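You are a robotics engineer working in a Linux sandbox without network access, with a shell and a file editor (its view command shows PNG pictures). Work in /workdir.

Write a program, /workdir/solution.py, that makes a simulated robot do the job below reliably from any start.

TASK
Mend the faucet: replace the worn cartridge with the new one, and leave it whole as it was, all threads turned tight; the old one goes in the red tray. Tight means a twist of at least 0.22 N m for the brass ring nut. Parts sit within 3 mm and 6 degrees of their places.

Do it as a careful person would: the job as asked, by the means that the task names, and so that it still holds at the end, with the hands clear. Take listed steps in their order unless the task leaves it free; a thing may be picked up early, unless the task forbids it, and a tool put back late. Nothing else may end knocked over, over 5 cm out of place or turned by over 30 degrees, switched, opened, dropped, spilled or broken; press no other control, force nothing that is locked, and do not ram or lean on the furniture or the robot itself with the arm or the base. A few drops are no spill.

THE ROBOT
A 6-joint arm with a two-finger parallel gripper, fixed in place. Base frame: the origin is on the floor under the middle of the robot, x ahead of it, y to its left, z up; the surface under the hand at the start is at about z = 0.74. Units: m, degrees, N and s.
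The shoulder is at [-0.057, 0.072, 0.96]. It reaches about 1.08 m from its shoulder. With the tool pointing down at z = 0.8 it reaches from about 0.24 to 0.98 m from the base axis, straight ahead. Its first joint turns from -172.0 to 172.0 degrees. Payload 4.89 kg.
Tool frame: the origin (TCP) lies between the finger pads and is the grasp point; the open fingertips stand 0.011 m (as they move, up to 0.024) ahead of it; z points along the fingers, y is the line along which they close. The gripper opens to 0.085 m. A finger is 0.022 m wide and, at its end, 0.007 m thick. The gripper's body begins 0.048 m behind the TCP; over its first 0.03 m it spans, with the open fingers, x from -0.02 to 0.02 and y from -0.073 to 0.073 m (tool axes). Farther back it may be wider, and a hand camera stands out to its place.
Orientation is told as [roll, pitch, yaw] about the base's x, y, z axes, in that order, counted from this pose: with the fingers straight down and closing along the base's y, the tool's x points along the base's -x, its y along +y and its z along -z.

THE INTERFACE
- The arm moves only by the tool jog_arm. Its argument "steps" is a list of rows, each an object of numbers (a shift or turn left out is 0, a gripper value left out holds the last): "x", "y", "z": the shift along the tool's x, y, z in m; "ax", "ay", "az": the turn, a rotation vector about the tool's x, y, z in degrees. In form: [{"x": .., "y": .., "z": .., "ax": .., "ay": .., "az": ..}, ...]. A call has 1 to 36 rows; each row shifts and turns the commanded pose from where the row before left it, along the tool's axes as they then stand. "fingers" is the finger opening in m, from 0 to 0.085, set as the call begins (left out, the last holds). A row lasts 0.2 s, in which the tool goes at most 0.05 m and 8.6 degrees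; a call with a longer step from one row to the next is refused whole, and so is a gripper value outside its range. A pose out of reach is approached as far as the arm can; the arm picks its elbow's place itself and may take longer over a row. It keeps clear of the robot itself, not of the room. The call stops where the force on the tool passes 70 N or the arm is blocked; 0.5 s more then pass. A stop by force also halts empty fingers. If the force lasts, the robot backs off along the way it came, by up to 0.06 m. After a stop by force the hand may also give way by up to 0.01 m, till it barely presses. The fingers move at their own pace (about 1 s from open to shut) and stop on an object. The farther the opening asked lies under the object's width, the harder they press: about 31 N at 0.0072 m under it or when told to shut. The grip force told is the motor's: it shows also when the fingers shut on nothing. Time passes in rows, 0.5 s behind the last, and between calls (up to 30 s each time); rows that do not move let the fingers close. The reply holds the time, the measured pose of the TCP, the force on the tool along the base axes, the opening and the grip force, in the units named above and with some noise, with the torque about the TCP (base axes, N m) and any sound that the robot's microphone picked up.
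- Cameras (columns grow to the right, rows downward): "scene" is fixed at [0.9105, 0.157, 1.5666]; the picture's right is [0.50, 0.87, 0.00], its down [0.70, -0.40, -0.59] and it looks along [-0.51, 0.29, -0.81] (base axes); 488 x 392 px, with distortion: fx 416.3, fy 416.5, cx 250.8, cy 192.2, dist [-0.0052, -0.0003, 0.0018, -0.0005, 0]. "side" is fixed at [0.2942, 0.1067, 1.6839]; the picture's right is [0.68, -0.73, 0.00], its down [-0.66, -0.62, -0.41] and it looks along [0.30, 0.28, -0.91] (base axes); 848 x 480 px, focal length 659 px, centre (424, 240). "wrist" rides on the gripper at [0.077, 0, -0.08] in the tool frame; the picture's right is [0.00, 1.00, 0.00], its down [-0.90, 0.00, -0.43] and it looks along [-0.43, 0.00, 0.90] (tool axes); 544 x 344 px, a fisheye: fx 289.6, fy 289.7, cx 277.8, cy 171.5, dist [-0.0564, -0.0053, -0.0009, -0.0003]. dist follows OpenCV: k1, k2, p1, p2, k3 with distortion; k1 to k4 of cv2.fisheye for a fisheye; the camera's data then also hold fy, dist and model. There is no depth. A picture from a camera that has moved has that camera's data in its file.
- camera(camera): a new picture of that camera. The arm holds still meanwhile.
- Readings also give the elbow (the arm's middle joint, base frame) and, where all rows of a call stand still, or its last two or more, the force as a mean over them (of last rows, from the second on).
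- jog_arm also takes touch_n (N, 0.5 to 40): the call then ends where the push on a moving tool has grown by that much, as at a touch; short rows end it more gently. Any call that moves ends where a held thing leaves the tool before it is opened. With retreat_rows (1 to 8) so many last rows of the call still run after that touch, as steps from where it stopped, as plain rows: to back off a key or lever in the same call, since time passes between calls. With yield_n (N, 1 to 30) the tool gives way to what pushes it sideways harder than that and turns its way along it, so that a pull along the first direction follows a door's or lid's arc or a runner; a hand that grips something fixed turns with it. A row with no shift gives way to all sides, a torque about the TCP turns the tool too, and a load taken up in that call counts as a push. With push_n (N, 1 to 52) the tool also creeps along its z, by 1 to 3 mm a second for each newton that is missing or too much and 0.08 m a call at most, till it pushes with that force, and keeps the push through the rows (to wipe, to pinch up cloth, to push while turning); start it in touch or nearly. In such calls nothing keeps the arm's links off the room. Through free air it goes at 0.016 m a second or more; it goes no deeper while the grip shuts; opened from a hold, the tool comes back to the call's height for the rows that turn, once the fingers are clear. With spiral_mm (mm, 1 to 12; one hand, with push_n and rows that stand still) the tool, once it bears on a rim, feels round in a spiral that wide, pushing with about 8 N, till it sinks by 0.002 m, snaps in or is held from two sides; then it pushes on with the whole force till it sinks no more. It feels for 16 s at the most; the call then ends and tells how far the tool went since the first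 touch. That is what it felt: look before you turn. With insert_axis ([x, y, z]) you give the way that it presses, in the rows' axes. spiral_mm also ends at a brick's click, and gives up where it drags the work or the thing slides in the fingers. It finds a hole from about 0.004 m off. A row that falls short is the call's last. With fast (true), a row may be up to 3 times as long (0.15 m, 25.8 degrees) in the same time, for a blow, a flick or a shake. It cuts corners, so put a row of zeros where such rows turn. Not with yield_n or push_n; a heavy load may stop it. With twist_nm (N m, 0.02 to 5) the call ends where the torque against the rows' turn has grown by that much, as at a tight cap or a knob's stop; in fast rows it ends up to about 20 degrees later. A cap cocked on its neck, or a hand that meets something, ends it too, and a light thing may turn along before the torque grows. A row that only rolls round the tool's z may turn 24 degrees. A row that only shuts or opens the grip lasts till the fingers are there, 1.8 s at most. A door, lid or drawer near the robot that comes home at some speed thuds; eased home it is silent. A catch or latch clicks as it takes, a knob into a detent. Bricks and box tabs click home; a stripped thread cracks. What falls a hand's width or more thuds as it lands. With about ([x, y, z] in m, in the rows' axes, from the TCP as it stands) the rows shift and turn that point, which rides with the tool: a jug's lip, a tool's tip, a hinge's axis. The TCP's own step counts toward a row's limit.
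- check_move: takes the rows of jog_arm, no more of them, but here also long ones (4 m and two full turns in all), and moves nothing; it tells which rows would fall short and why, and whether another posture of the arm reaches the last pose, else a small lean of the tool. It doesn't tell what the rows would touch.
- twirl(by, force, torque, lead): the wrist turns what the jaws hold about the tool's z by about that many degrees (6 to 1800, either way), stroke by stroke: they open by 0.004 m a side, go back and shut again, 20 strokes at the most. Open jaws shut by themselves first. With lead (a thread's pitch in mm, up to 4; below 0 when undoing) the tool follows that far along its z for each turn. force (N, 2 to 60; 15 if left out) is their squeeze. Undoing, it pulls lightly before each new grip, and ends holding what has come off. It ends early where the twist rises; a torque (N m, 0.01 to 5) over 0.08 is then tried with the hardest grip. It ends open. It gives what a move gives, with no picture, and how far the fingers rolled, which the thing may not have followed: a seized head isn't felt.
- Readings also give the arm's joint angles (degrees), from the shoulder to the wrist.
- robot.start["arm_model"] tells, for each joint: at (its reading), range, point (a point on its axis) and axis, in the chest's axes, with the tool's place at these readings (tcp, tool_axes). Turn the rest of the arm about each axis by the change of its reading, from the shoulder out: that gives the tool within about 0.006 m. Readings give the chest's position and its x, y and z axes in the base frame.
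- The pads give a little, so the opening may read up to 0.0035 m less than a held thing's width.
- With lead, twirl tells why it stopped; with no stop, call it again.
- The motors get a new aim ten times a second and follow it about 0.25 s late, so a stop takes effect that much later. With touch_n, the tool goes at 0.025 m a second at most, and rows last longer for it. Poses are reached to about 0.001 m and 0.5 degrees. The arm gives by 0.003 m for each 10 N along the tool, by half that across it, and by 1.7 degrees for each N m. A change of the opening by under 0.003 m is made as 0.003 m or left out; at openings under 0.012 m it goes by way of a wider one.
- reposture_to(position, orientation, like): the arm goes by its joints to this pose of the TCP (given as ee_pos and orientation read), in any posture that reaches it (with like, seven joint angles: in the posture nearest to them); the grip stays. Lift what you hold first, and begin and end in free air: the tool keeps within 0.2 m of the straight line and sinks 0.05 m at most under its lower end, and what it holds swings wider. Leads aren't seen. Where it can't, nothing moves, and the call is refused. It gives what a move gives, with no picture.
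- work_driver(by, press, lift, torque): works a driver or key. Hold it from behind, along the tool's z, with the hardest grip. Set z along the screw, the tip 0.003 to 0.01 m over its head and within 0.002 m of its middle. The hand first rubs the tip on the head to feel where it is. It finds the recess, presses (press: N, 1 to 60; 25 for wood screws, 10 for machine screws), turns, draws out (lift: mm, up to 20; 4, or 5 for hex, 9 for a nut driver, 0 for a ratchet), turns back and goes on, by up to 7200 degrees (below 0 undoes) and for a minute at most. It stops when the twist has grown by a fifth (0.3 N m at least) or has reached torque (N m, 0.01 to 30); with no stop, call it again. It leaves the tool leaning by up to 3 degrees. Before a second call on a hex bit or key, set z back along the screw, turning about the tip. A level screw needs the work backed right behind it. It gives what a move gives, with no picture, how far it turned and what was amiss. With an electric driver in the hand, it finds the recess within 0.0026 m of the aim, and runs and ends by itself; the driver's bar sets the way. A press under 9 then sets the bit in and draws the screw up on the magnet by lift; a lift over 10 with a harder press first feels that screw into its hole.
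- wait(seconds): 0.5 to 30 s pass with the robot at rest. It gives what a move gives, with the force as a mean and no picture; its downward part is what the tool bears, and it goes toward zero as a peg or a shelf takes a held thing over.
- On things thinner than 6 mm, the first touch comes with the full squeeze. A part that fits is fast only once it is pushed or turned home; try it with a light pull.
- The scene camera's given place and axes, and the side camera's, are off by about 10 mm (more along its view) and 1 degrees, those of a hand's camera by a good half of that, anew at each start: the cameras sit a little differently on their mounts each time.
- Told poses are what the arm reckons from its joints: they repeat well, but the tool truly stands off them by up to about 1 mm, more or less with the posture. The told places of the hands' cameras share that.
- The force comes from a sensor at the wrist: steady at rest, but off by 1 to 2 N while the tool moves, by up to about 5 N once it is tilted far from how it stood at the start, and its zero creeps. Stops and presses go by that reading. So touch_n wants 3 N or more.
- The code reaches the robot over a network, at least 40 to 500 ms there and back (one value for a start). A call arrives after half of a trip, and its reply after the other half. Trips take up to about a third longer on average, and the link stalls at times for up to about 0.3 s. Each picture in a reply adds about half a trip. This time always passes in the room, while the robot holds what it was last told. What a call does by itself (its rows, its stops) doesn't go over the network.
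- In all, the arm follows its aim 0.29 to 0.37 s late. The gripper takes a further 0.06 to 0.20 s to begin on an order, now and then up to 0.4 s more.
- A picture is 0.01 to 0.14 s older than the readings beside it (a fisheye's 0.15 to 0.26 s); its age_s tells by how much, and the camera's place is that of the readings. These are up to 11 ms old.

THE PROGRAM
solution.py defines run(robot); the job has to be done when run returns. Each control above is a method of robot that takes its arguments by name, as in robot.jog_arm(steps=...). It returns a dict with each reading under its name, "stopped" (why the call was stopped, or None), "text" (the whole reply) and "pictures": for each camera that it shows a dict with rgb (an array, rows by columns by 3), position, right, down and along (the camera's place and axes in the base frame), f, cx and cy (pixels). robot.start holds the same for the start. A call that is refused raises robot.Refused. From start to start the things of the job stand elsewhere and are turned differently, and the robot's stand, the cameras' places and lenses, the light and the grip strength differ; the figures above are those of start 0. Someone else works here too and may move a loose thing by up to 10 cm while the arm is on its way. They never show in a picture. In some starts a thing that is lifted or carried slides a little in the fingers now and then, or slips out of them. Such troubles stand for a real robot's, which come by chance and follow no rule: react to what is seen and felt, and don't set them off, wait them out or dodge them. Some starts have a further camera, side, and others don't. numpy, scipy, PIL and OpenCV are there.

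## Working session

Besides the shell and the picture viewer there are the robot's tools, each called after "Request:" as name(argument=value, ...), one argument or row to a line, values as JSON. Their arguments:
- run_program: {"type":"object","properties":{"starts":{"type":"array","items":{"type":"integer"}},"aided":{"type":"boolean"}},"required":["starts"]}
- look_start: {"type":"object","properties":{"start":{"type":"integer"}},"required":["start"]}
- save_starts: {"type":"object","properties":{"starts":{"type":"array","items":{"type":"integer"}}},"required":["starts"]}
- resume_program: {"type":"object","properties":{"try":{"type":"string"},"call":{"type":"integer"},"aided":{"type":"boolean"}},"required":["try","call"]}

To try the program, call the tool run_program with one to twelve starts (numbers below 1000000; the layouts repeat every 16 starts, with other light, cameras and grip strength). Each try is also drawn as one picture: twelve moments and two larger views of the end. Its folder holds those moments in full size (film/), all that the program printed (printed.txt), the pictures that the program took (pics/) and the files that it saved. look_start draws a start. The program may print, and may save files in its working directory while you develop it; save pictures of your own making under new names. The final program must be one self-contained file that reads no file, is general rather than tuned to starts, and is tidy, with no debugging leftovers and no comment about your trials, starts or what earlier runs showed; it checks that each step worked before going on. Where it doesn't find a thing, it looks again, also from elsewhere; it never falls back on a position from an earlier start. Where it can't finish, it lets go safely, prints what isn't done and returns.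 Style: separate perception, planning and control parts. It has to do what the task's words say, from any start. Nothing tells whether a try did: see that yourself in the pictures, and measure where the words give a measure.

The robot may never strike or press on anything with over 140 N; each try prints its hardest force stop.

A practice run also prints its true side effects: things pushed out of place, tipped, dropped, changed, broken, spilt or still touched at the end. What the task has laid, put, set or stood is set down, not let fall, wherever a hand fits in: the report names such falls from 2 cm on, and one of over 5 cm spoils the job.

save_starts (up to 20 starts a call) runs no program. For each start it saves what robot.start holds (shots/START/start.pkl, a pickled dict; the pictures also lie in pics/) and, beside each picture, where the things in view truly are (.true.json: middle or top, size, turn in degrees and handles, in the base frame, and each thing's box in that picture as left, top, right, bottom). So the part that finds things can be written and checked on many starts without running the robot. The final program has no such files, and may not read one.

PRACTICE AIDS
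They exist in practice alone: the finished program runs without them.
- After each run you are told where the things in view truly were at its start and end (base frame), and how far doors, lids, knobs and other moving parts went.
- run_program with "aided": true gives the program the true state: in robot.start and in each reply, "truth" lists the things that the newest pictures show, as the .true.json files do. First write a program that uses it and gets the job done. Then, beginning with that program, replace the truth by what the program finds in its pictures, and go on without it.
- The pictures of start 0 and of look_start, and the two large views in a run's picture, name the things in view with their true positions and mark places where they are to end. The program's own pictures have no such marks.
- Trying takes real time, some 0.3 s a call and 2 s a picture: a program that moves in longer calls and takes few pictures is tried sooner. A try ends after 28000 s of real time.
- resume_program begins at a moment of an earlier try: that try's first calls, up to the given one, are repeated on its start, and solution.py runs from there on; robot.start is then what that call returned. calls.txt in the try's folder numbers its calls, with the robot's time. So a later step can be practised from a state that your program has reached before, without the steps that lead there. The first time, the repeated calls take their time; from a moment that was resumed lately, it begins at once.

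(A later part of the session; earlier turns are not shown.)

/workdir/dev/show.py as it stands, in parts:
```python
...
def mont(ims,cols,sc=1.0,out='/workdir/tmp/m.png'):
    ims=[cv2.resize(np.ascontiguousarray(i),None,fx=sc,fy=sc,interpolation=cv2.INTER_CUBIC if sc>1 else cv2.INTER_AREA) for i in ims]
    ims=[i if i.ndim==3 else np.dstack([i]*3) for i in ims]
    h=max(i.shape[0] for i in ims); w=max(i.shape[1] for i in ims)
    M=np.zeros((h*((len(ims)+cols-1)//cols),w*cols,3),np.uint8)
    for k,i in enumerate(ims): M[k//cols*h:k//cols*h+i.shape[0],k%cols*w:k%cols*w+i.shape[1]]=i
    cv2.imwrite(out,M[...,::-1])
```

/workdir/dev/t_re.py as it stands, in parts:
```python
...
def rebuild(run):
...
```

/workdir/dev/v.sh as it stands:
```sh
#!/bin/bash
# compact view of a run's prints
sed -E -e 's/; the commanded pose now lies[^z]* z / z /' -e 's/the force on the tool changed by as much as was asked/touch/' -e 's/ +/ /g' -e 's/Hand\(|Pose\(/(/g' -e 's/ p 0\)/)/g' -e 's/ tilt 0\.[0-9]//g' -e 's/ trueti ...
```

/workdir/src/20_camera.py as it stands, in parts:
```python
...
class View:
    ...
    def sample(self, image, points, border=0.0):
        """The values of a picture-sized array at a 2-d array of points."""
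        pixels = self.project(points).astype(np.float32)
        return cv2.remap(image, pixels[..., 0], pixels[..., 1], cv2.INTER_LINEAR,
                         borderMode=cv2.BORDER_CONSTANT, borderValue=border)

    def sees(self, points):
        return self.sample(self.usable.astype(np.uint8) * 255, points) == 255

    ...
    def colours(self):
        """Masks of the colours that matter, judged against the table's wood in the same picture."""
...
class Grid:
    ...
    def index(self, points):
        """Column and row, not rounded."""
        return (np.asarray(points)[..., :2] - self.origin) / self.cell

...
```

View /workdir/runs/019_start2/film.png

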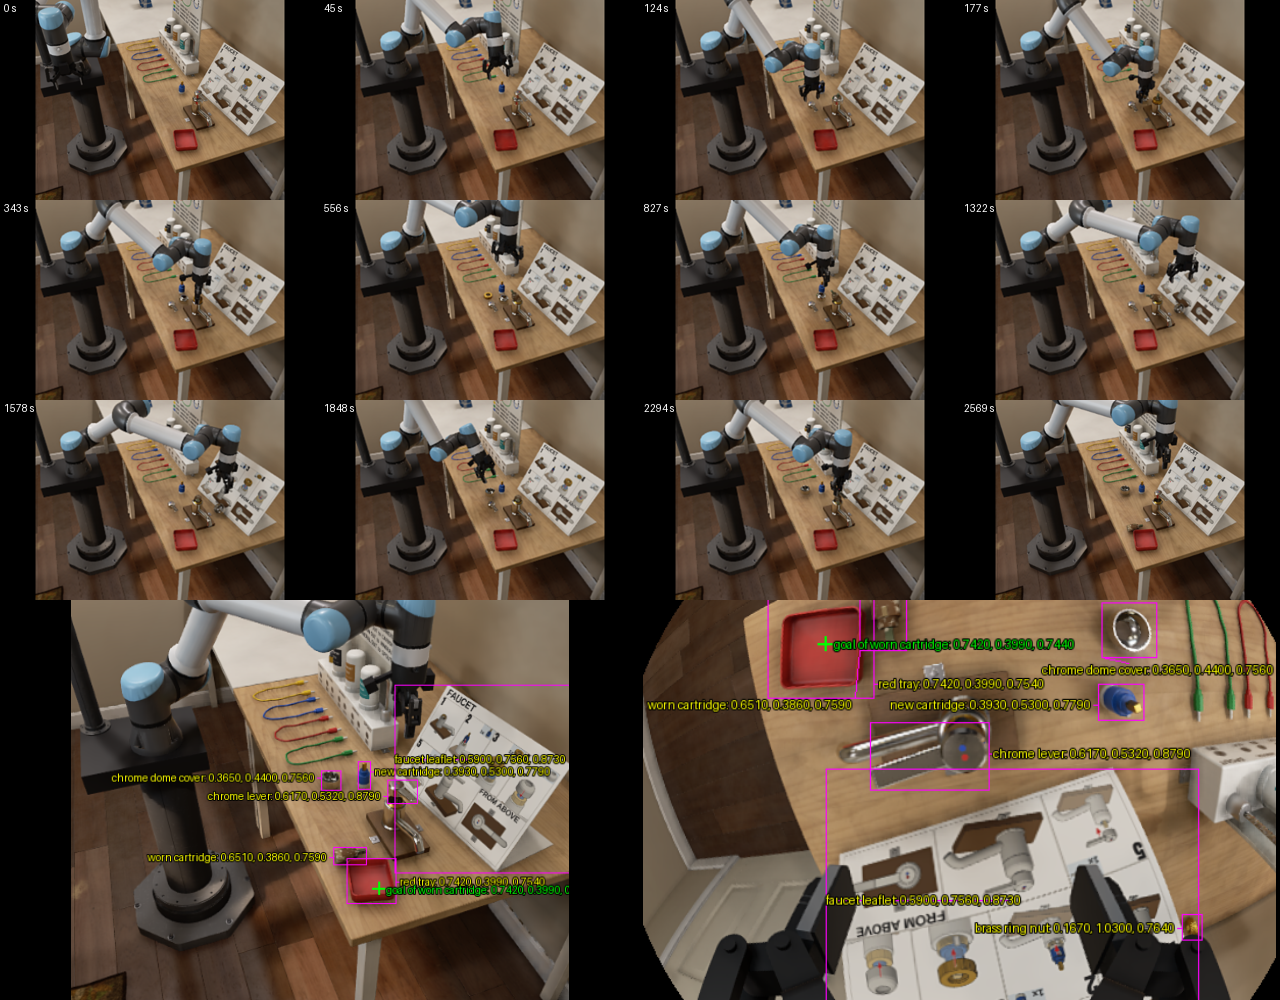

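```bash
cd /workdir; for r in runs/01[1-9]*; do n=$(basename $r); dev/v.sh $n 200 | grep -E "DROP |left the|slipped out" | grep -v "^ *\. mishaps" | grep -v -E "! (feel_home|lower|set_down|push)" | awk -v n=$n '{print n, $0}' | cut -c1-150 | awk '/DROP/{d=$2; next} {if (!(d && $2-d<8)) print}'; done
```

```text
012_start2 [go] t=200 z=0.7796 F=[0.0, -1.3, 1.6] Tz=0.0 gap=0.0 stopped in row 6: the held thing left the too
012_start2 [go] t=203 z=0.8524 F=[-0.2, -0.2, -1.0] Tz=-0.01 gap=0.0 stopped in row 3: the held thing left the too
012_start5 [go] t=234 z=0.8565 F=[-0.1, 0.2, -0.1] Tz=-0.02 gap=0.012 stopped in row 5: the held thing left the too
012_start5 [go] t=401 z=0.7759 F=[-0.2, 0.7, -0.5] Tz=-0.02 gap=0.0313 stopped in row 4: the held thing left the too
015_start4  892 * jog_arm stopped in row 5: the held thing left the tool z 0.8824 gap 0.0187 Tz -0.01
015_start4  892 ! put_on Mishap a part slipped out of the fingers
016_start4  95 * jog_arm heard: thud | stopped in row 5: the held thing left the tool z 0.9224 gap 0.0 Tz 0.02
016_start4  95 ! take_off Mishap a part slipped out of the fingers
016_start9  105 * jog_arm stopped in row 4: the held thing left the tool z 0.8644 gap 0.0056 Tz 0.01
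016_start9  105 ! take_off Mishap a part slipped out of the fingers
017_start4  442 * jog_arm stopped in row 6: the held thing left the tool z 0.9316 gap 0.0 Tz 0.0
017_start4  442 ! put_on Mishap a part slipped out of the fingers
017_start4  848 * jog_arm stopped in row 5: the held thing left the tool z 0.8908 gap 0.0 Tz -0.02
017_start4  848 ! put_on Mishap a part slipped out of the fingers
017_start7  88 * jog_arm stopped in row 2: the held thing left the tool z 0.922 gap 0.0144 Tz 0.0
017_start7  88 ! take_off Mishap a part slipped out of the fingers
019_start2  1807 * jog_arm heard: thud | stopped in row 13: the held thing left the tool z 0.8866 gap 0.034 Tz -0.01
019_start2  1807 ! put_on Mishap a part slipped out of the fingers
019_start5  995 * jog_arm stopped in row 7: the held thing left the tool z 0.9215 gap 0.0064 Tz 0.0
019_start5  995 ! put_on Mishap a part slipped out of the fingers
019_start5  1107 * jog_arm heard: thud | stopped in row 8: the held thing left the tool z 0.8759 gap 0.0048 Tz 0.06
019_start5  1107 ! put_on Mishap a part slipped out of the fingers
```

```bash
cd /workdir; dev/v.sh 019_start1 220 | awk '$1>=480 && $1<=900' | grep -v -E "turn_cartr|recover" | head -70; echo ======; dev/v.sh 019_start5 220 | awk '$1>=1080 || $1=="LOST"' | grep -v -E "turn_cartr|recover| find_part" | head -70
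```

```text
 487 - reach new cartridge ([0.4179 0.5466 0.8182] yaw 148.4) gap 0.029  
 496 DROP new cartridge [-0.1044 -0.04 0.1943]
 497 * jog_arm heard: thud z 0.9342 gap 0.0213 Tz 0.01
 499 ! put_on Mishap a part slipped out of the fingers
 504 > put_on new cartridge [call 188]
 510 TRUE moved new cartridge [0.418 0.548 0.779] -> [0.485 0.599 0.758] yaw 81.0 tilt 90
 510 TRUE moved chrome dome cover [0.507 0.64 0.755] -> [0.5 0.649 0.755] yaw -3.0 tilt 0
 524 - find_part new cartridge 4 views [0.5682 0.6028 0.7782] 0.03 [0] => ([0.511 0.5969 0.7676] yaw 135.0 tilt 110.7 sc 0.02) cpu 6
 524 - find_part new cartridge 4 views [0.5682 0.6028 0.7782] 0.1 [0] => ([0.5238 0.5932 0.7552] yaw -118.3 tilt 88.8 sc 0.44) cpu 24
 524 - inspect new cartridge [0] => ([0.5238 0.5932 0.7552] yaw -118.3 tilt 88.8 sc 0.44) TOPPLED true centre [0.485, 0.599, 0.758] yaw 81.0 tilt 90 z [0.733, 0.784] mine [0.4858 0.6009 0.7559] cpu 30
 563 - find_part dome [0.5077 0.6396 0.7548] 0.03 [0] => ([0.5011 0.6483 0.7395] yaw -0.0 sc 0.54) 
 563 - inspect dome [0] => ([0.5011 0.6483 0.7395] yaw -0.0 sc 0.54) ERR [ 1.1 -0.7 -0.5] yaw 3.0 
 570 - find_part nut [0.517 0.5473 0.7471] 0.03 [0] => ([0.5176 0.5465 0.7388] yaw 167.8 tilt 1.5 sc 0.72) 
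 570 - inspect nut [0] => ([0.5176 0.5465 0.7388] yaw 167.8 tilt 1.5 sc 0.72) ERR [ 0.6 -1.5 -1.2] yaw -43.2 
 570 - choose_grip new cartridge -0.0484 [0] => ([0.4962 0.5977 0.7678] yaw -9.4 p -30) gap 0.044 cpu 8
 590 - lower ([0.4962 0.5977 0.7678] yaw -9.4 p -30) 0.005 => True at [0.4964 0.5984 0.7845] F 1.0 
 590 ! reach Mishap something is in the way of the new cartridge
 590 ! put_on Mishap something is in the way of the new cartridge
 593 > put_on new cartridge [call 216]
 599 TRUE moved chrome dome cover [0.5 0.649 0.755] -> [0.501 0.653 0.755] yaw -3.0 tilt 0
 610 - find_part new cartridge 4 views [0.4856 0.5995 0.756 ] 0.03 [0] => ([0.5239 0.5934 0.7553] yaw -102.7 tilt 89.4 sc 0.40) cpu 3
 610 - inspect new cartridge [0] => ([0.5239 0.5934 0.7553] yaw -102.7 tilt 89.4 sc 0.40) TOPPLED true centre [0.485, 0.599, 0.758] yaw 81.0 tilt 90 z [0.733, 0.784] mine [0.4859 0.601 0.7554] cpu 3
 621 - find_part dome [0.5011 0.6483 0.755 ] 0.03 [0] => ([0.5016 0.6526 0.7394] yaw 0.0 sc 0.53) 
 621 - inspect dome [0] => ([0.5016 0.6526 0.7394] yaw 0.0 sc 0.53) ERR [ 0.6 -0.4 -0.6] yaw 3.0 
 628 - find_part nut [0.5175 0.5467 0.7468] 0.03 [0] => ([0.5169 0.5464 0.7393] yaw -60.1 sc 0.72) 
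 628 - inspect nut [0] => ([0.5169 0.5464 0.7393] yaw -60.1 sc 0.72) ERR [-0.1 -1.6 -0.7] yaw 88.9 
 628 - choose_grip new cartridge -0.0484 [1] => ([0.4991 0.5974 0.7676] yaw -9.3 p -15) gap 0.044 cpu 4
 644 - lower ([0.4991 0.5974 0.7676] yaw -9.3 p -15) 0.005 => True at [0.4998 0.598 0.7842] F 1.0 
 644 ! reach Mishap something is in the way of the new cartridge
 644 ! put_on Mishap something is in the way of the new cartridge
 647 > put_on new cartridge [call 241]
 664 - find_part new cartridge 4 views [0.4857 0.5996 0.7557] 0.03 [0] => ([0.5237 0.5934 0.7554] yaw -101.2 tilt 89.7 sc 0.41) 
 664 - inspect new cartridge [0] => ([0.5237 0.5934 0.7554] yaw -101.2 tilt 89.7 sc 0.41) TOPPLED true centre [0.485, 0.599, 0.758] yaw 81.0 tilt 90 z [0.733, 0.784] mine [0.4857 0.601 0.7554] 
 674 - find_part dome [0.5016 0.6526 0.7549] 0.03 [0] => ([0.5016 0.6531 0.7394] yaw -0.1 sc 0.53) 
 674 - inspect dome [0] => ([0.5016 0.6531 0.7394] yaw -0.1 sc 0.53) ERR [ 0.6 -0.9 -0.6] yaw 2.9 
 681 - find_part nut [0.5171 0.5464 0.7473] 0.03 [0] => ([0.5171 0.5469 0.7392] yaw -84.5 sc 0.72) 
 681 - inspect nut [0] => ([0.5171 0.5469 0.7392] yaw -84.5 sc 0.72) ERR [ 0.1 -1.1 -0.8] yaw 64.5 
 681 - choose_grip new cartridge -0.0484 [2] => ([0.502 0.597 0.7676] yaw -9.3) gap 0.044 cpu 3
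 696 - lower ([0.502 0.597 0.7676] yaw -9.3) 0.005 => True at [0.5019 0.5973 0.7829] F 0.5 
 696 ! reach Mishap something is in the way of the new cartridge
 696 ! put_on Mishap something is in the way of the new cartridge
 699 > put_on new cartridge [call 265]
 714 - find_part new cartridge 4 views [0.4855 0.5997 0.7557] 0.03 [0] => ([0.5238 0.5932 0.7552] yaw -102.7 tilt 89.3 sc 0.43) 
 714 - inspect new cartridge [0] => ([0.5238 0.5932 0.7552] yaw -102.7 tilt 89.3 sc 0.43) TOPPLED true centre [0.485, 0.599, 0.758] yaw 81.0 tilt 90 z [0.733, 0.784] mine [0.4859 0.6009 0.7554] 
 724 - find_part dome [0.5016 0.6531 0.7549] 0.03 [0] => ([0.5016 0.6531 0.7394] yaw 0.4 sc 0.53) 
 724 - inspect dome [0] => ([0.5016 0.6531 0.7394] yaw 0.4 sc 0.53) ERR [ 0.6 -0.9 -0.6] yaw 3.4 
 731 - find_part nut [0.5172 0.547 0.7472] 0.03 [0] => ([0.517 0.5471 0.739 ] yaw -84.1 sc 0.71) 
 731 - inspect nut [0] => ([0.517 0.5471 0.739 ] yaw -84.1 sc 0.71) ERR [-0. -0.9 -1. ] yaw 64.9 
 731 - choose_grip new cartridge -0.0484 [3] => ([0.5052 0.5963 0.7676] yaw -9.4 p 15) gap 0.044 cpu 4
 747 - lower ([0.5052 0.5963 0.7676] yaw -9.4 p 15) 0.005 => True at [0.5053 0.5969 0.7783] F -1.1 
 747 ! reach Mishap something is in the way of the new cartridge
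 747 ! put_on Mishap something is in the way of the new cartridge
 750 > put_on new cartridge [call 289]
 756 TRUE moved chrome dome cover [0.501 0.654 0.755] -> [0.501 0.659 0.755] yaw -2.0 tilt 0
 768 - find_part new cartridge 4 views [0.4856 0.5995 0.7557] 0.03 [0] => ([0.5237 0.5933 0.7553] yaw -105.3 tilt 89.3 sc 0.42) 
 768 - inspect new cartridge [0] => ([0.5237 0.5933 0.7553] yaw -105.3 tilt 89.3 sc 0.42) TOPPLED true centre [0.485, 0.599, 0.758] yaw 81.0 tilt 90 z [0.733, 0.784] mine [0.4858 0.601 0.7556] 
 777 - find_part dome [0.5016 0.6531 0.7549] 0.03 [0] => ([0.5012 0.659 0.7395] yaw -0.2 sc 0.53) 
 777 - inspect dome [0] => ([0.5012 0.659 0.7395] yaw -0.2 sc 0.53) ERR [ 0.2 -0. -0.5] yaw 1.8 
 784 - find_part nut [0.517 0.547 0.747] 0.03 [0] => ([0.5177 0.5461 0.7393] yaw 1.0 sc 0.71) 
 784 - inspect nut [0] => ([0.5177 0.5461 0.7393] yaw 1.0 sc 0.71) ERR [ 0.7 -0.9 -0.7] yaw 150.0 
 784 - choose_grip new cartridge -0.0484 [4] => ([0.4992 0.5982 0.7676] yaw -24.3 p -15) gap 0.052 cpu 3
 800 - lower ([0.4992 0.5982 0.7676] yaw -24.3 p -15) 0.005 => True at [0.4996 0.5981 0.7727] F 1.3 
 800 ! reach Mishap something is in the way of the new cartridge
 800 ! put_on Mishap something is in the way of the new cartridge
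 803 > put_on new cartridge [call 314]
 820 - find_part new cartridge 4 views [0.4856 0.5996 0.7558] 0.03 [0] => ([0.5238 0.5933 0.7556] yaw -101.4 tilt 89.7 sc 0.42) 
 820 - inspect new cartridge [0] => ([0.5238 0.5933 0.7556] yaw -101.4 tilt 89.7 sc 0.42) TOPPLED true centre [0.485, 0.599, 0.758] yaw 81.0 tilt 90 z [0.733, 0.784] mine [0.4858 0.6009 0.7556] 
 830 - find_part dome [0.5012 0.6589 0.755 ] 0.03 [0] => ([0.5012 0.6588 0.7394] yaw -0.2 sc 0.51) 
 830 - inspect dome [0] => ([0.5012 0.6588 0.7394] yaw -0.2 sc 0.51) ERR [ 0.2 -0.2 -0.6] yaw 1.8 
 836 - find_part nut [0.5177 0.5461 0.7473] 0.03 [0] => ([0.5177 0.5465 0.7382] yaw -83.8 sc 0.71) 
======
 1095 - reach lever ([0.4704 0.5153 0.771 ] yaw -63.1 p -15) gap 0.059  
 1099 - parking_place lever ([-0.0017 -0.0002 0.013 ] yaw 88.7 tilt 104.7 sc 0.00) 0.0396 -63.1 => ([0.4673 0.5099 0.7578] yaw -57.3 p 66) 
 1107 * jog_arm heard: thud | stopped in row 8: the held thing left the tool z 0.8759 gap 0.0048 Tz 0.06
 1107 ! put_on Mishap a part slipped out of the fingers
 1111 > put_on lever [call 454]
 1115 TRUE moved chrome lever [0.49 0.541 0.756] -> [0.25 0.545 0.764] yaw 143.0 tilt 90
 1119 - inspect lever [0] => ([0.5791 0.4686 0.7682] yaw 79.5 tilt 120.5 sc 0.14) TOPPLED true centre [0.25, 0.545, 0.764] yaw 143.0 tilt 90 z [0.737, 0.791] mine [0.5701 0.5004 0.7592] cpu 25
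 1186 - inspect lever [1] => ([0.2694 0.5156 0.76 ] yaw -69.4 tilt 91.5 sc 0.27) TOPPLED true centre [0.25, 0.545, 0.764] yaw 143.0 tilt 90 z [0.737, 0.791] mine [0.2638 0.4823 0.7543] cpu 18
 1252 - inspect lever [2] => ([0.2255 0.5268 0.765 ] yaw -81.4 tilt 108.9 sc 0.26) TOPPLED true centre [0.25, 0.545, 0.764] yaw 143.0 tilt 90 z [0.737, 0.791] mine [0.2456 0.501 0.755 ] cpu 17
 1312 - inspect lever [3] => ([0.6429 0.63 0.7647] yaw 11.7 tilt 109.0 sc 0.21) TOPPLED true centre [0.25, 0.545, 0.764] yaw 143.0 tilt 90 z [0.737, 0.791] mine [0.6747 0.6202 0.7569] cpu 31
 1388 - inspect lever [4] => ([0.6373 0.5337 0.8797] yaw 140.7 tilt 52.5 sc 0.20) TOPPLED true centre [0.25, 0.545, 0.764] yaw 143.0 tilt 90 z [0.737, 0.791] mine [0.6117 0.5522 0.8666] cpu 32
 1388 - choose_grip lever 0.0406 [0] => ([0.2619 0.5128 0.7703] yaw 20.3 p -30) gap 0.059 
 1424 ! reach Mishap the lever has moved
 1424 ! put_on Mishap the lever has moved
 1427 > put_on lever [call 499]
 1433 - inspect lever [0] => ([0.2524 0.4399 0.7603] yaw 120.7 tilt 89.8 sc 0.30) TOPPLED true centre [0.25, 0.545, 0.764] yaw 143.0 tilt 90 z [0.737, 0.791] mine [0.252 0.4739 0.7578] cpu 13
 1479 - inspect lever [1] => ([0.2216 0.5233 0.7601] yaw -80.8 tilt 85.9 sc 0.34) TOPPLED true centre [0.25, 0.545, 0.764] yaw 143.0 tilt 90 z [0.737, 0.791] mine [0.243 0.4968 0.7573] cpu 18
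 1479 - choose_grip lever 0.0406 [1] => ([0.2295 0.5245 0.7706] yaw 188.7 p -30) gap 0.049 
 1512 - lower ([0.2295 0.5245 0.7706] yaw 188.7 p -30) 0.005 => True at [0.2305 0.5255 0.7993] F 1.7 
 1512 ! reach Mishap something is in the way of the lever
 1512 ! put_on Mishap something is in the way of the lever
 1514 > put_on lever [call 519]
 1524 - inspect lever [0] => ([0.2599 0.4186 0.7584] yaw 120.6 tilt 88.4 sc 0.32) TOPPLED true centre [0.251, 0.544, 0.764] yaw 144.0 tilt 90 z [0.737, 0.791] mine [0.2595 0.4527 0.7567] cpu 13
 1569 - inspect lever [1] => ([0.2247 0.5131 0.7589] yaw -79.4 tilt 86.0 sc 0.33) TOPPLED true centre [0.251, 0.544, 0.764] yaw 144.0 tilt 90 z [0.737, 0.791] mine [0.2467 0.4873 0.7549] cpu 17
 1569 - choose_grip lever 0.0406 [2] => ([0.2325 0.5145 0.7694] yaw 189.9 p -30) gap 0.049 
 1594 ! reach Mishap the lever has moved
 1594 ! put_on Mishap the lever has moved
 1597 > put_on lever [call 538]
 1605 - inspect lever [0] => ([0.2904 0.4299 0.761 ] yaw 98.5 tilt 93.8 sc 0.34) TOPPLED true centre [0.251, 0.544, 0.764] yaw 144.0 tilt 90 z [0.737, 0.791] mine [0.2693 0.4566 0.7576] cpu 13
 1605 - choose_grip lever 0.0406 [3] => ([0.2884 0.4296 0.7729] yaw 8.8) gap 0.059 
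 1627 - reach lever ([0.2884 0.4296 0.7729] yaw 8.8) gap 0.059  
 1628 ! put_on Mishap the fingers did not close on the part
 1634 > put_on lever [call 551]
 1640 - inspect lever [1] => ([0.2219 0.522 0.7585] yaw -79.8 tilt 84.0 sc 0.32) TOPPLED true centre [0.251, 0.544, 0.764] yaw 144.0 tilt 90 z [0.737, 0.791] mine [0.2437 0.4962 0.7534] cpu 17
 1696 - inspect lever [2] => ([0.254 0.4392 0.7589] yaw 121.2 tilt 90.0 sc 0.30) TOPPLED true centre [0.251, 0.544, 0.764] yaw 144.0 tilt 90 z [0.737, 0.791] mine [0.2532 0.4733 0.7563] cpu 13
 1753 - inspect lever [3] => ([0.2352 0.494 0.7574] yaw -83.6 tilt 83.0 sc 0.29) TOPPLED true centre [0.251, 0.544, 0.764] yaw 144.0 tilt 90 z [0.737, 0.791] mine [0.2552 0.4665 0.7542] cpu 17
 1813 - inspect lever [4] => ([0.6393 0.5345 0.8754] yaw -178.6 tilt 1.5 sc 0.20) TOPPLED true centre [0.251, 0.544, 0.764] yaw 144.0 tilt 90 z [0.737, 0.791] mine [0.6096 0.5342 0.8923] cpu 32
 1890 - inspect lever [5] => ([0.2766 0.5223 0.7715] yaw 154.4 tilt 147.0 sc 0.31) TOPPLED true centre [0.251, 0.544, 0.764] yaw 144.0 tilt 90 z [0.737, 0.791] mine [0.2533 0.5437 0.7585] cpu 20
 1890 - choose_grip lever 0.0406 [4] => ([0.2298 0.5217 0.7691] yaw 173.8 p -30) gap 0.067 
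 1918 ! reach Mishap the lever has moved
 1918 ! put_on Mishap the lever has moved
LOST put the lever on the lever has moved
 DROPS 4 LOST ['lever']
```

```bash
cd /workdir/dev; cat t_cal.py | head -40; cat t_replay.py; cat pics.py; cat t_map3.py
```

```text
import sys,time,glob; sys.path.insert(0,'/workdir/dev')
from show import *
exec(''.join(open(f).read() for f in sorted(glob.glob('/workdir/src/*.py'))))
np.set_printoptions(precision=2,suppress=True,linewidth=170)
def tool_of(d): return Rotation.from_euler('xyz',d['orientation'],degrees=True).as_matrix()@np.diag([-1.,1,-1])
def mkview(d,mount=np.zeros(6)):
    v=View(d['pictures']['wrist'],mount); v.hide_hand(Hand(np.array(d['ee_pos']),*d['orientation'][::-1]),d['finger_gap']); return v
def tr(d): return {t['name']:t for t in d['truth']}
def cal(run,sel=None):
    L=load(run); F=tr(L[0][1])['chrome dome cover']['centre']
    V=[mkview(d) for t,d in L if t=='survey']
    if sel: V=[V[i] for i in sel]
    t=time.time(); m,z,n=calibrate(V,np.array(F)+[-0.05,-0.05,0])
    print(run,sel,m[:3]*1000,np.degrees(m[3:]),round(z,4),n,round(time.time()-t,1))
    return m,z
if __name__=='__main__':
    for run in ('011_start1','012_start2','012_start5'):
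        m,z=cal(run); cal(run,[0,2,4,6,7]); cal(run,[1,3,5,6]);cal(run,[0,1,2,3,4])
"""replays find_part calls of a run: python t_replay.py RUN t0 t1 [maxradius]"""
from t_re import *
from t_fp import place_others
import re
run,t0,t1=sys.argv[1],float(sys.argv[2]),float(sys.argv[3]); rmax=float(sys.argv[4]) if len(sys.argv)>4 else 1
scene,parts,L,view=rebuild(run); P={p.name:p for p in parts}; print(run,'new',fp(parts[4].pose))
for line in open(f'/workdir/runs/{run}/printed.txt'):
    k=re.match(r'\s*(\d+)\s+- find_part (.*?) (\d) views \[(.*?)\] (\S+) .*=> (.*)',line)
    if not k or not t0<=float(k[1])<=t1 or float(k[5])>rmax or float(k[1])<50: continue
    t=float(k[1]); part=P[k[2]]; part.seated=False; sel=[(c,d) for c,d in L if d['t']<=t+4][-int(k[3]):]
    T={}
    for c,d in L:
        if int(c)<=int(sel[-1][0]): T.update(tr(d))
    place_others(scene,parts,T,part)
    for p in parts:
        if T.get(NAMES[p.name],{}).get('tilt',0)>5 and p is not part: p.pose=None
    c0=time.time(); p=find_part(part,scene,[view(d) for c,d in sel],np.array(k[4].split(),float),float(k[5])); tt=T[NAMES[part.name]]
    old=re.search(r'sc (\S+)\)',k[6]); e=np.linalg.norm(p.place((part.shape.low+part.shape.high)/2)-tt['centre'])*1000 if p else -1
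    print(f"{t:.0f} {part.name} r{k[5]} old {old and old[1]} => {fp(p)} err {e:.0f} truetilt {tt['tilt']} {time.time()-c0:.0f}s",flush=True)
import sys,glob,os
from PIL import Image
run=sys.argv[1]; want=[int(a) for a in sys.argv[2:]]
fs=sorted(glob.glob(f'/workdir/runs/{run}/pics/*_wrist.png')); ns=[int(os.path.basename(f).split('_')[0]) for f in fs]
ims=[Image.open(fs[min(range(len(ns)),key=lambda i:abs(ns[i]-w))]) for w in want]
W,H=ims[0].size; c=min(3,len(ims))
m=Image.new('RGB',(W*c,H*((len(ims)+c-1)//c)))
for i,im in enumerate(ims): m.paste(im,((i%c)*W,(i//c)*H))
m.save('/workdir/tmp/m.png')
from t_re import *
ims=[]
for run in sys.argv[1:]:
    D=load(run); L=[(c,d) for c,d in D['log'] if 'wrist' in d['pictures']]
    m=D['mount']; faucet=Pose(np.array(D['faucet'][0]),turn('z',D['faucet'][1]))
    views=[mkview(d,m) for c,d in L[2:10]]
    T=Table(views,faucet); parts=faucet_parts()
    tray=find_tray(views[::2],T) or find_tray(views[1::2],T)
    scene=Scene(T,faucet,tray,parts); T.map_out(scene.things())
    rgb=np.array([np.where(v.sees(T.cells)[...,None],v.sample(v.rgb,T.cells),np.nan) for v in views]); im=np.nan_to_num(np.nanmedian(rgb,0)).astype(np.uint8)
    im=cv2.resize(im,None,fx=2,fy=2)
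    for p in T.unknown:
        c,r=T.grid.index(p)*2; h=(p[2]-T.z)/0.28; cv2.circle(im,(int(c),int(r)),1,(255,int(255*(1-h)),255),-1)
    for mask,col in ((T.beyond,(0,255,0)),(T.top,(255,0,0))):
        cs,_=cv2.findContours(cv2.resize(mask.astype(np.uint8),None,fx=2,fy=2,interpolation=0),cv2.RETR_LIST,cv2.CHAIN_APPROX_NONE); cv2.drawContours(im,cs,-1,col,1)
    ims.append(im[::-1])
mont(ims,3)
```

```bash
cd /workdir; dev/v.sh 019_start2 220 | awk '$1>=1560 || $1=="LOST"' | grep -v -E "turn_cartr|recover| find_part" | head -60; echo =====; dev/v.sh 019_start15 200 | grep -E "DROP|TRUE|inspect|Mishap" | head -70
```

```text
LOST put the worn cartridge in the tray the worn cartridge was not found
LOST put the nut on the hand was stopped on its way
 1586 - inspect dome [4] => ([0.6184 0.6494 0.7552] yaw -108.3 tilt 21.3 sc 0.15) TOPPLED true centre [0.618, 0.651, 0.764] yaw 27.0 tilt 139 z [0.73, 0.798] mine [0.6183 0.6438 0.7697] cpu 10
 1586 - choose_grip dome -0.3074 [1] => ([0.6211 0.6422 0.7748] yaw 107.3) gap 0.073 
 1612 - reach dome ([0.6211 0.6422 0.7748] yaw 107.3) gap 0.073  
 1616 - parking_place dome ([-0.0118 -0.0035 0.0235] yaw 23.9 tilt 151.1 sc 0.00) 0.0548 107.2 => ([0.4669 0.5102 0.7712] yaw -55.1 p 28) cpu 3
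 1632 - is_bare arr => True 
 1640 - lower ([0.4669 0.5102 0.7662] yaw -55.1 p 28) => True at [0.4664 0.5111 0.7739] F 0.2 
 1646 - set_down ([0.4669 0.5102 0.7712] yaw -55.1 p 28) => True 
 1646 < put_on => False 
 1646 > put_on dome [call 419]
 1656 - inspect dome [0] => ([0.4776 0.51 0.7511] yaw 178.0 tilt 28.9 sc 0.38) TOPPLED true centre [0.469, 0.507, 0.756] yaw -128.0 tilt 180 z [0.74, 0.771] mine [0.4706 0.5075 0.7647] 
 1665 - inspect lever [0] => ([0.4866 0.4302 0.741 ] yaw 0.4 sc 0.40) ERR [0.6 0.2 1. ] yaw 0.4 
 1684 - inspect new cartridge [0] => ([0.3937 0.5296 0.7407] yaw -164.4 sc 0.40) ERR [0.3 0.5 0.7] yaw -3.4 
 1684 - choose_grip dome -0.3074 [0] => ([0.4659 0.5057 0.7739] yaw 34.0) gap 0.073 
 1703 - reach dome ([0.4659 0.5057 0.7739] yaw 34.0) gap 0.073  
 1708 - parking_place dome ([-0.0118 -0.003 0.023 ] yaw 35.9 tilt 151.4 sc 0.00) 0.0548 34 => ([0.4669 0.5102 0.7703] yaw -55.1 p 28) cpu 3
 1719 - is_bare arr => False 
 1719 - parking_place dome ([-0.0118 -0.003 0.023 ] yaw 35.9 tilt 151.4 sc 0.00) 0.0548 -55.1 => ([0.3969 0.4402 0.7703] yaw -55.1 p 28) cpu 3
 1730 - is_bare arr => True 
 1738 - lower ([0.3969 0.4402 0.7653] yaw -55.1 p 28) => True at [0.3962 0.4405 0.7795] F 0.5 
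 1743 - set_down ([0.3969 0.4402 0.7703] yaw -55.1 p 28) => True 
 1743 < put_on => False 
 1743 > put_on dome [call 458]
 1750 TRUE moved chrome dome cover [0.394 0.445 0.867] -> [0.388 0.452 0.756] yaw 143.0 tilt 180
 1754 - inspect dome [0] => ([0.396 0.4559 0.7517] yaw -156.6 tilt 27.8 sc 0.38) TOPPLED true centre [0.388, 0.452, 0.756] yaw 143.0 tilt 180 z [0.74, 0.771] mine [0.3898 0.4522 0.7654] 
 1773 - inspect new cartridge [0] => ([0.3937 0.5297 0.7411] yaw -163.9 sc 0.40) ERR [0.4 0.6 1.1] yaw -2.9 
 1773 - choose_grip dome -0.3074 [0] => ([0.3856 0.4497 0.7747] yaw 35.4) gap 0.073 
 1793 - reach dome ([0.3856 0.4497 0.7747] yaw 35.4) gap 0.073  
 1798 - parking_place dome ([-0.0118 -0.0015 0.024 ] yaw 12.3 tilt 151.9 sc 0.00) 0.0548 35.6 => ([0.3969 0.4402 0.769 ] yaw -55.1 p 28) cpu 3
 1807 * jog_arm heard: thud | stopped in row 13: the held thing left the tool z 0.8866 gap 0.034 Tz -0.01
 1807 ! put_on Mishap a part slipped out of the fingers
 1811 > put_on dome [call 485]
 1814 TRUE moved chrome dome cover [0.388 0.452 0.756] -> [0.395 0.457 0.756] yaw 84.0 tilt 180
 1818 - inspect dome [0] => ([0.3946 0.458 0.772 ] yaw -0.5 tilt 177.1 sc 0.36) TOPPLED true centre [0.395, 0.457, 0.756] yaw 84.0 tilt 180 z [0.74, 0.771] mine [0.3947 0.4572 0.7565] 
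 1837 - inspect new cartridge [0] => ([0.3938 0.5295 0.7408] yaw -165.1 sc 0.42) ERR [0.4 0.5 0.8] yaw -4.1 
 1837 - choose_grip dome -0.3074 [0] => ([0.3899 0.4537 0.7704] yaw 37.4 p -30) gap 0.074 
 1859 - reach dome ([0.3899 0.4537 0.7704] yaw 37.4 p -30) gap 0.074  
 1864 - parking_place dome ([-0.0061 -0.0005 0.0021] yaw -137.9 tilt 31.7 sc 0.00) 0.0548 37.6 => ([0.3969 0.4002 0.7741] yaw -55.1 p 66) cpu 3
 1880 - is_bare arr => True 
 1888 - lower ([0.3969 0.4002 0.7691] yaw -55.1 p 66) => True at [0.3973 0.4006 0.7732] F 0.7 
 1894 - set_down ([0.3969 0.4002 0.7741] yaw -55.1 p 66) => True 
 1894 < put_on => False 
 1894 > put_on dome [call 518]
 1901 TRUE moved chrome dome cover [0.388 0.413 0.873] -> [0.361 0.444 0.756] yaw 33.0 tilt 180
 1905 - inspect dome [0] => ([0.3618 0.4441 0.7711] yaw 0.0 tilt 179.4 sc 0.37) TOPPLED true centre [0.361, 0.444, 0.756] yaw 33.0 tilt 180 z [0.74, 0.771] mine [0.3617 0.444 0.7556] cpu 9
 1905 - choose_grip dome -0.3074 [0] => ([0.3575 0.4398 0.7696] yaw 44.2 p -30) gap 0.073 
 1928 - reach dome ([0.3575 0.4398 0.7696] yaw 44.2 p -30) gap 0.073  
 1932 - parking_place dome ([-0.006 -0. 0.0023] yaw -131.7 tilt 30.4 sc 0.00) 0.0548 44.2 => ([0.3969 0.4002 0.7743] yaw -55.1 p 66) cpu 3
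 1949 - is_bare arr => True 
 1957 - lower ([0.3969 0.4002 0.7693] yaw -55.1 p 66) => True at [0.3974 0.3997 0.7738] F 0.7 
 1962 - set_down ([0.3969 0.4002 0.7743] yaw -55.1 p 66) => True 
 1962 < put_on => False 
 1962 > put_on dome [call 543]
 1970 TRUE moved chrome dome cover [0.388 0.413 0.874] -> [0.361 0.444 0.756] yaw -54.0 tilt 180
 1974 - inspect dome [0] => ([0.3619 0.4436 0.7716] yaw -0.4 tilt 178.8 sc 0.36) TOPPLED true centre [0.361, 0.444, 0.756] yaw -54.0 tilt 180 z [0.74, 0.771] mine [0.3618 0.4433 0.7561] cpu 10
 1974 - choose_grip dome -0.3074 [0] => ([0.3578 0.4389 0.77 ] yaw 48.5 p -30) gap 0.073 
 2002 - reach dome ([0.3578 0.4389 0.77 ] yaw 48.5 p -30) gap 0.073  
 2006 - parking_place dome ([-0.0059 0.0002 0.0018] yaw -126.8 tilt 31.2 sc 0.00) 0.0548 48.5 => ([0.3969 0.4002 0.774 ] yaw -55.1 p 66) cpu 4
 2023 - is_bare arr => True 
=====
 82 - inspect lever [0] => ([0.5381 0.6292 0.8602] yaw 0.5 sc 0.56) ERR [ 1.1 -0.8 -0.8] yaw 0.5 
 102 DROP lever [-0.1812 -0.0001 0.1819]
 106 ! take_off Mishap a part slipped out of the fingers
 113 TRUE moved chrome lever [0.567 0.63 0.879] -> [0.331 0.609 0.758] yaw -17.0 tilt 0
 117 - inspect lever [0] => ([0.303 0.6167 0.7399] yaw -16.4 sc 0.54) ERR [ 0.7 -1.1 -0.1] yaw 0.6 cpu 21
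 146 - inspect dome [0] => ([0.5379 0.6294 0.8259] yaw 0.3 sc 0.47) ERR [ 0.9 -0.6 -0.1] yaw 0.3 
 167 DROP dome [-0.1499 0.0397 0.1804]
 171 ! take_off Mishap a part slipped out of the fingers
 179 TRUE moved chrome dome cover [0.537 0.63 0.841] -> [0.388 0.672 0.755] yaw -2.0 tilt 0
 183 - inspect dome [0] => ([0.3887 0.6712 0.7399] yaw 0.5 sc 0.43) ERR [ 0.7 -0.8 -0.1] yaw 2.5 
 210 - inspect nut [0] => ([0.5378 0.629 0.8274] yaw 0.0 sc 0.55) ERR [ 0.8 -1. -0.6] yaw 0.0 
 347 DROP nut [0.0001 0. 0.1797]
 351 ! take_off Mishap a part slipped out of the fingers
 364 - inspect nut [0] => ([0.5376 0.6222 0.8393] yaw -150.0 tilt 49.2 sc 0.14) ERR [ 0.6 -7.8 7.3] yaw 175.0 cpu 12
 408 - inspect nut [1] => ([0.5378 0.6292 0.8317] yaw 0.2 sc 0.36) ERR [ 0.8 -0.8 -0.3] yaw -34.8 
 414 - inspect nut [0] => ([0.5379 0.6292 0.8316] yaw 0.3 sc 0.59) ERR [ 0.9 -0.8 -0.4] yaw -34.7 
 460 - inspect nut [0] => ([0.4276 0.5383 0.7394] yaw -97.0 sc 0.74) ERR [ 0.6 -0.7 -0.6] yaw -132.0 
 470 - inspect worn cartridge [0] => ([0.5384 0.6293 0.7981] yaw 0.5 sc 0.43) ERR [ 0.4 -0.7 -0.9] yaw 0.5 
 486 DROP worn cartridge [ 0.0899 -0.1366 0.1956]
 489 ! discard Mishap a part slipped out of the fingers
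 496 TRUE moved worn cartridge [0.538 0.629 0.838] -> [0.628 0.492 0.783] yaw 7.0 tilt 0
 500 - inspect worn cartridge [0] => ([0.6284 0.4923 0.7408] yaw 6.2 sc 0.40) ERR [ 0.5 -0.7 -3.2] yaw -0.8 
 542 - inspect worn cartridge [0] => ([0.627 0.492 0.741] yaw 5.5 sc 0.41) ERR [ 1.1 -0. -3. ] yaw -1.5 
 566 - inspect new cartridge [0] => ([0.4235 0.7504 0.7399] yaw -25.3 sc 0.47) ERR [ 1.1 -0.5 -0.1] yaw 0.7 cpu 4
 600 DROP new cartridge [-0.0001 0.0009 0.1871]
 603 ! feel_home Mishap a part slipped out of the fingers
 603 ! put_on Mishap a part slipped out of the fingers
 612 TRUE moved new cartridge [0.422 0.75 0.779] -> [0.537 0.629 0.838] yaw 0.0 tilt 0
 624 - inspect new cartridge [0] => ([0.5377 0.6296 0.7983] yaw 0.2 sc 0.56) ERR [ 0.7 -0.4 -0.7] yaw 0.2 cpu 4
 676 - inspect new cartridge => ([0.5379 0.6288 0.7984] yaw -0.1 sc 0.52) ERR [ 0.9 -0.2 -0.6] yaw -0.1 
 685 - inspect nut [0] => ([0.4276 0.538 0.7393] yaw -48.6 sc 0.74) ERR [ 0.6 -1. -0.7] yaw -83.6 
 732 TRUE moved brass ring nut [0.427 0.539 0.748] -> [0.537 0.63 0.84 ] yaw 32.0 tilt 0
 736 - inspect nut => ([0.538 0.629 0.8325] yaw -0.0 sc 0.61) ERR [ 1. -1. 0.5] yaw -32.0 
 862 - inspect dome [0] => ([0.3889 0.6715 0.7399] yaw 0.9 sc 0.41) ERR [ 0.9 -0.5 -0.1] yaw 2.9 
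 901 TRUE moved chrome dome cover [0.388 0.672 0.755] -> [0.537 0.629 0.841] yaw -9.0 tilt 0
 905 - inspect dome => ([0.5377 0.6289 0.8255] yaw 0.0 sc 0.47) ERR [ 0.7 -0.1 -0.5] yaw 9.0 
 913 - inspect lever [0] => ([0.3028 0.6167 0.7399] yaw -16.0 sc 0.50) ERR [ 0.5 -1.1 -0.1] yaw 1.0 
 931 DROP lever [-0.2352 -0.0127 0.089 ]
 935 ! put_on Mishap a part slipped out of the fingers
 942 TRUE moved chrome lever [0.331 0.609 0.758] -> [0.324 0.607 0.758] yaw -32.0 tilt 0
 946 - inspect lever [0] => ([0.2992 0.6213 0.7399] yaw -32.2 sc 0.46) ERR [ 0.6 -1.6 -0.1] yaw -0.2 
 988 TRUE moved chrome lever [0.324 0.607 0.758] -> [0.567 0.63 0.88 ] yaw 1.0 tilt 0
 992 - inspect lever => ([0.538 0.629 0.861] yaw 1.2 sc 0.60) ERR [ 1. -0.4 -1. ] yaw 0.2 
 1035 - inspect lever => ([0.5378 0.6292 0.8608] yaw 0.3 sc 0.50) ERR [ 0.8 -0.3 -0.2] yaw -0.7 
 DROPS 6 LOST []
```

```bash
cd /workdir/dev; cat show.py | head -30; cat t_fp.py | head -30; cat > t_map4.py <<'EOF'
from t_re import *
ims=[]
for run in sys.argv[1:]:
    scene,parts,L,view=rebuild(run); T=scene.table; views=[view(d) for c,d in L[2:10]]
    rgb=np.array([np.where(v.sees(T.cells)[...,None],v.sample(v.rgb,T.cells),np.nan) for v in views]); im=np.nan_to_num(np.nanmedian(rgb,0)).astype(np.uint8)
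    seen=np.array([v.sees(T.cells) for v in views]); wood=np.array([v.sample(v.colours["wood"].astype(np.uint8),T.cells)>0 for v in views])&seen
    im=cv2.resize(im,None,fx=2,fy=2)
    raw=(wood.sum(0)/np.maximum(seen.sum(0),1)*255).astype(np.uint8); im2=cv2.resize(np.dstack([raw]*3),None,fx=2,fy=2,interpolation=0)
    im3=cv2.resize(np.dstack([T.wood.astype(np.uint8)*255]*3),None,fx=2,fy=2,interpolation=0)
    for p in T.unknown:
        c,r=T.grid.index(p)*2; h=(p[2]-T.z)/0.28; cv2.circle(im,(int(c),int(r)),1,(255,int(255*(1-h)),255),-1)
    for mask,col in ((T.expanse>0,(0,255,0)),(T.room>0,(255,0,0))):
        cs,_=cv2.findContours(cv2.resize(mask.astype(np.uint8),None,fx=2,fy=2,interpolation=0),cv2.RETR_LIST,cv2.CHAIN_APPROX_NONE)
        for i in (im,im2): cv2.drawContours(i,cs,-1,col,1)
    ims+=[im[::-1],im2[::-1],im3[::-1]]
mont(ims,3)
EOF
python t_map4.py 019_start5 019_start2 019_start7 2>&1 | tail -3
```

```text
import pickle,sys,cv2,numpy as np
def load(run): return pickle.load(open(f'/workdir/runs/{run}/log.pkl','rb'))
def mont(ims,cols,sc=1.0,out='/workdir/tmp/m.png'):
    ims=[cv2.resize(np.ascontiguousarray(i),None,fx=sc,fy=sc,interpolation=cv2.INTER_CUBIC if sc>1 else cv2.INTER_AREA) for i in ims]
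    ims=[i if i.ndim==3 else np.dstack([i]*3) for i in ims]
    h=max(i.shape[0] for i in ims); w=max(i.shape[1] for i in ims)
    M=np.zeros((h*((len(ims)+cols-1)//cols),w*cols,3),np.uint8)
    for k,i in enumerate(ims): M[k//cols*h:k//cols*h+i.shape[0],k%cols*w:k%cols*w+i.shape[1]]=i
    cv2.imwrite(out,M[...,::-1])
from t_re import *
from t_ov import overlay
def setup(run,upto):
    """scene with the true places of the other parts as of call upto"""
    scene,parts,L,view=rebuild(run); return scene,parts,L,view
def truth_at(L,call):
    T={}
    for c,d in L:
        if int(c)<=call: T.update(tr(d))
    return T
def place_others(scene,parts,T,skip):
    for p in parts:
        t=T.get(NAMES[p.name])
        if p is skip or not t: continue
        c=np.array(t['centre'],float); y=t['yaw']
        if p.name=='lever': c-=0.03*heading(y)
        c[2]=t['foot_top_z'][0]; p.pose=Pose(c,turn('z',y)); p.seated=apart(c,scene.faucet.position)<0.01
if __name__=='__main__':
    run,name=sys.argv[1:3]; scene,parts,L,view=rebuild(run); part=[p for p in parts if p.name.startswith(name)][0]; ims=[]
    calls=[int(c) for c,d in L]
    for a in sys.argv[3:]:
        call,radius=a.split(':'); call=int(call); k=max(i for i,c in enumerate(calls) if c<=call)
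        T=truth_at(L,call); place_others(scene,parts,T,part); part.seated=False
        V=[view(d) for c,d in L[k-1:k+1]]; t0=time.time(); t=T[NAMES[part.name]]
        p=find_part(part,scene,V,np.array(L[k][1]['ee_pos']),float(radius))
        print(calls[k],radius,'TRUE',t['centre'],t['yaw'],t['tilt'],'=>',fp(p),p and p.place((part.shape.low+part.shape.high)/2)*1000,f'{time.time()-t0:.0f}s')
        if p: ims+=[overlay(v,part.shape,p.position,p.axes,0.07,300) for v in V]
    mont(ims,4)
/workdir/dev/t_map4.py:5: RuntimeWarning: All-NaN slice encountered
  rgb=np.array([np.where(v.sees(T.cells)[...,None],v.sample(v.rgb,T.cells),np.nan) for v in views]); im=np.nan_to_num(np.nanmedian(rgb,0)).astype(np.uint8)
```

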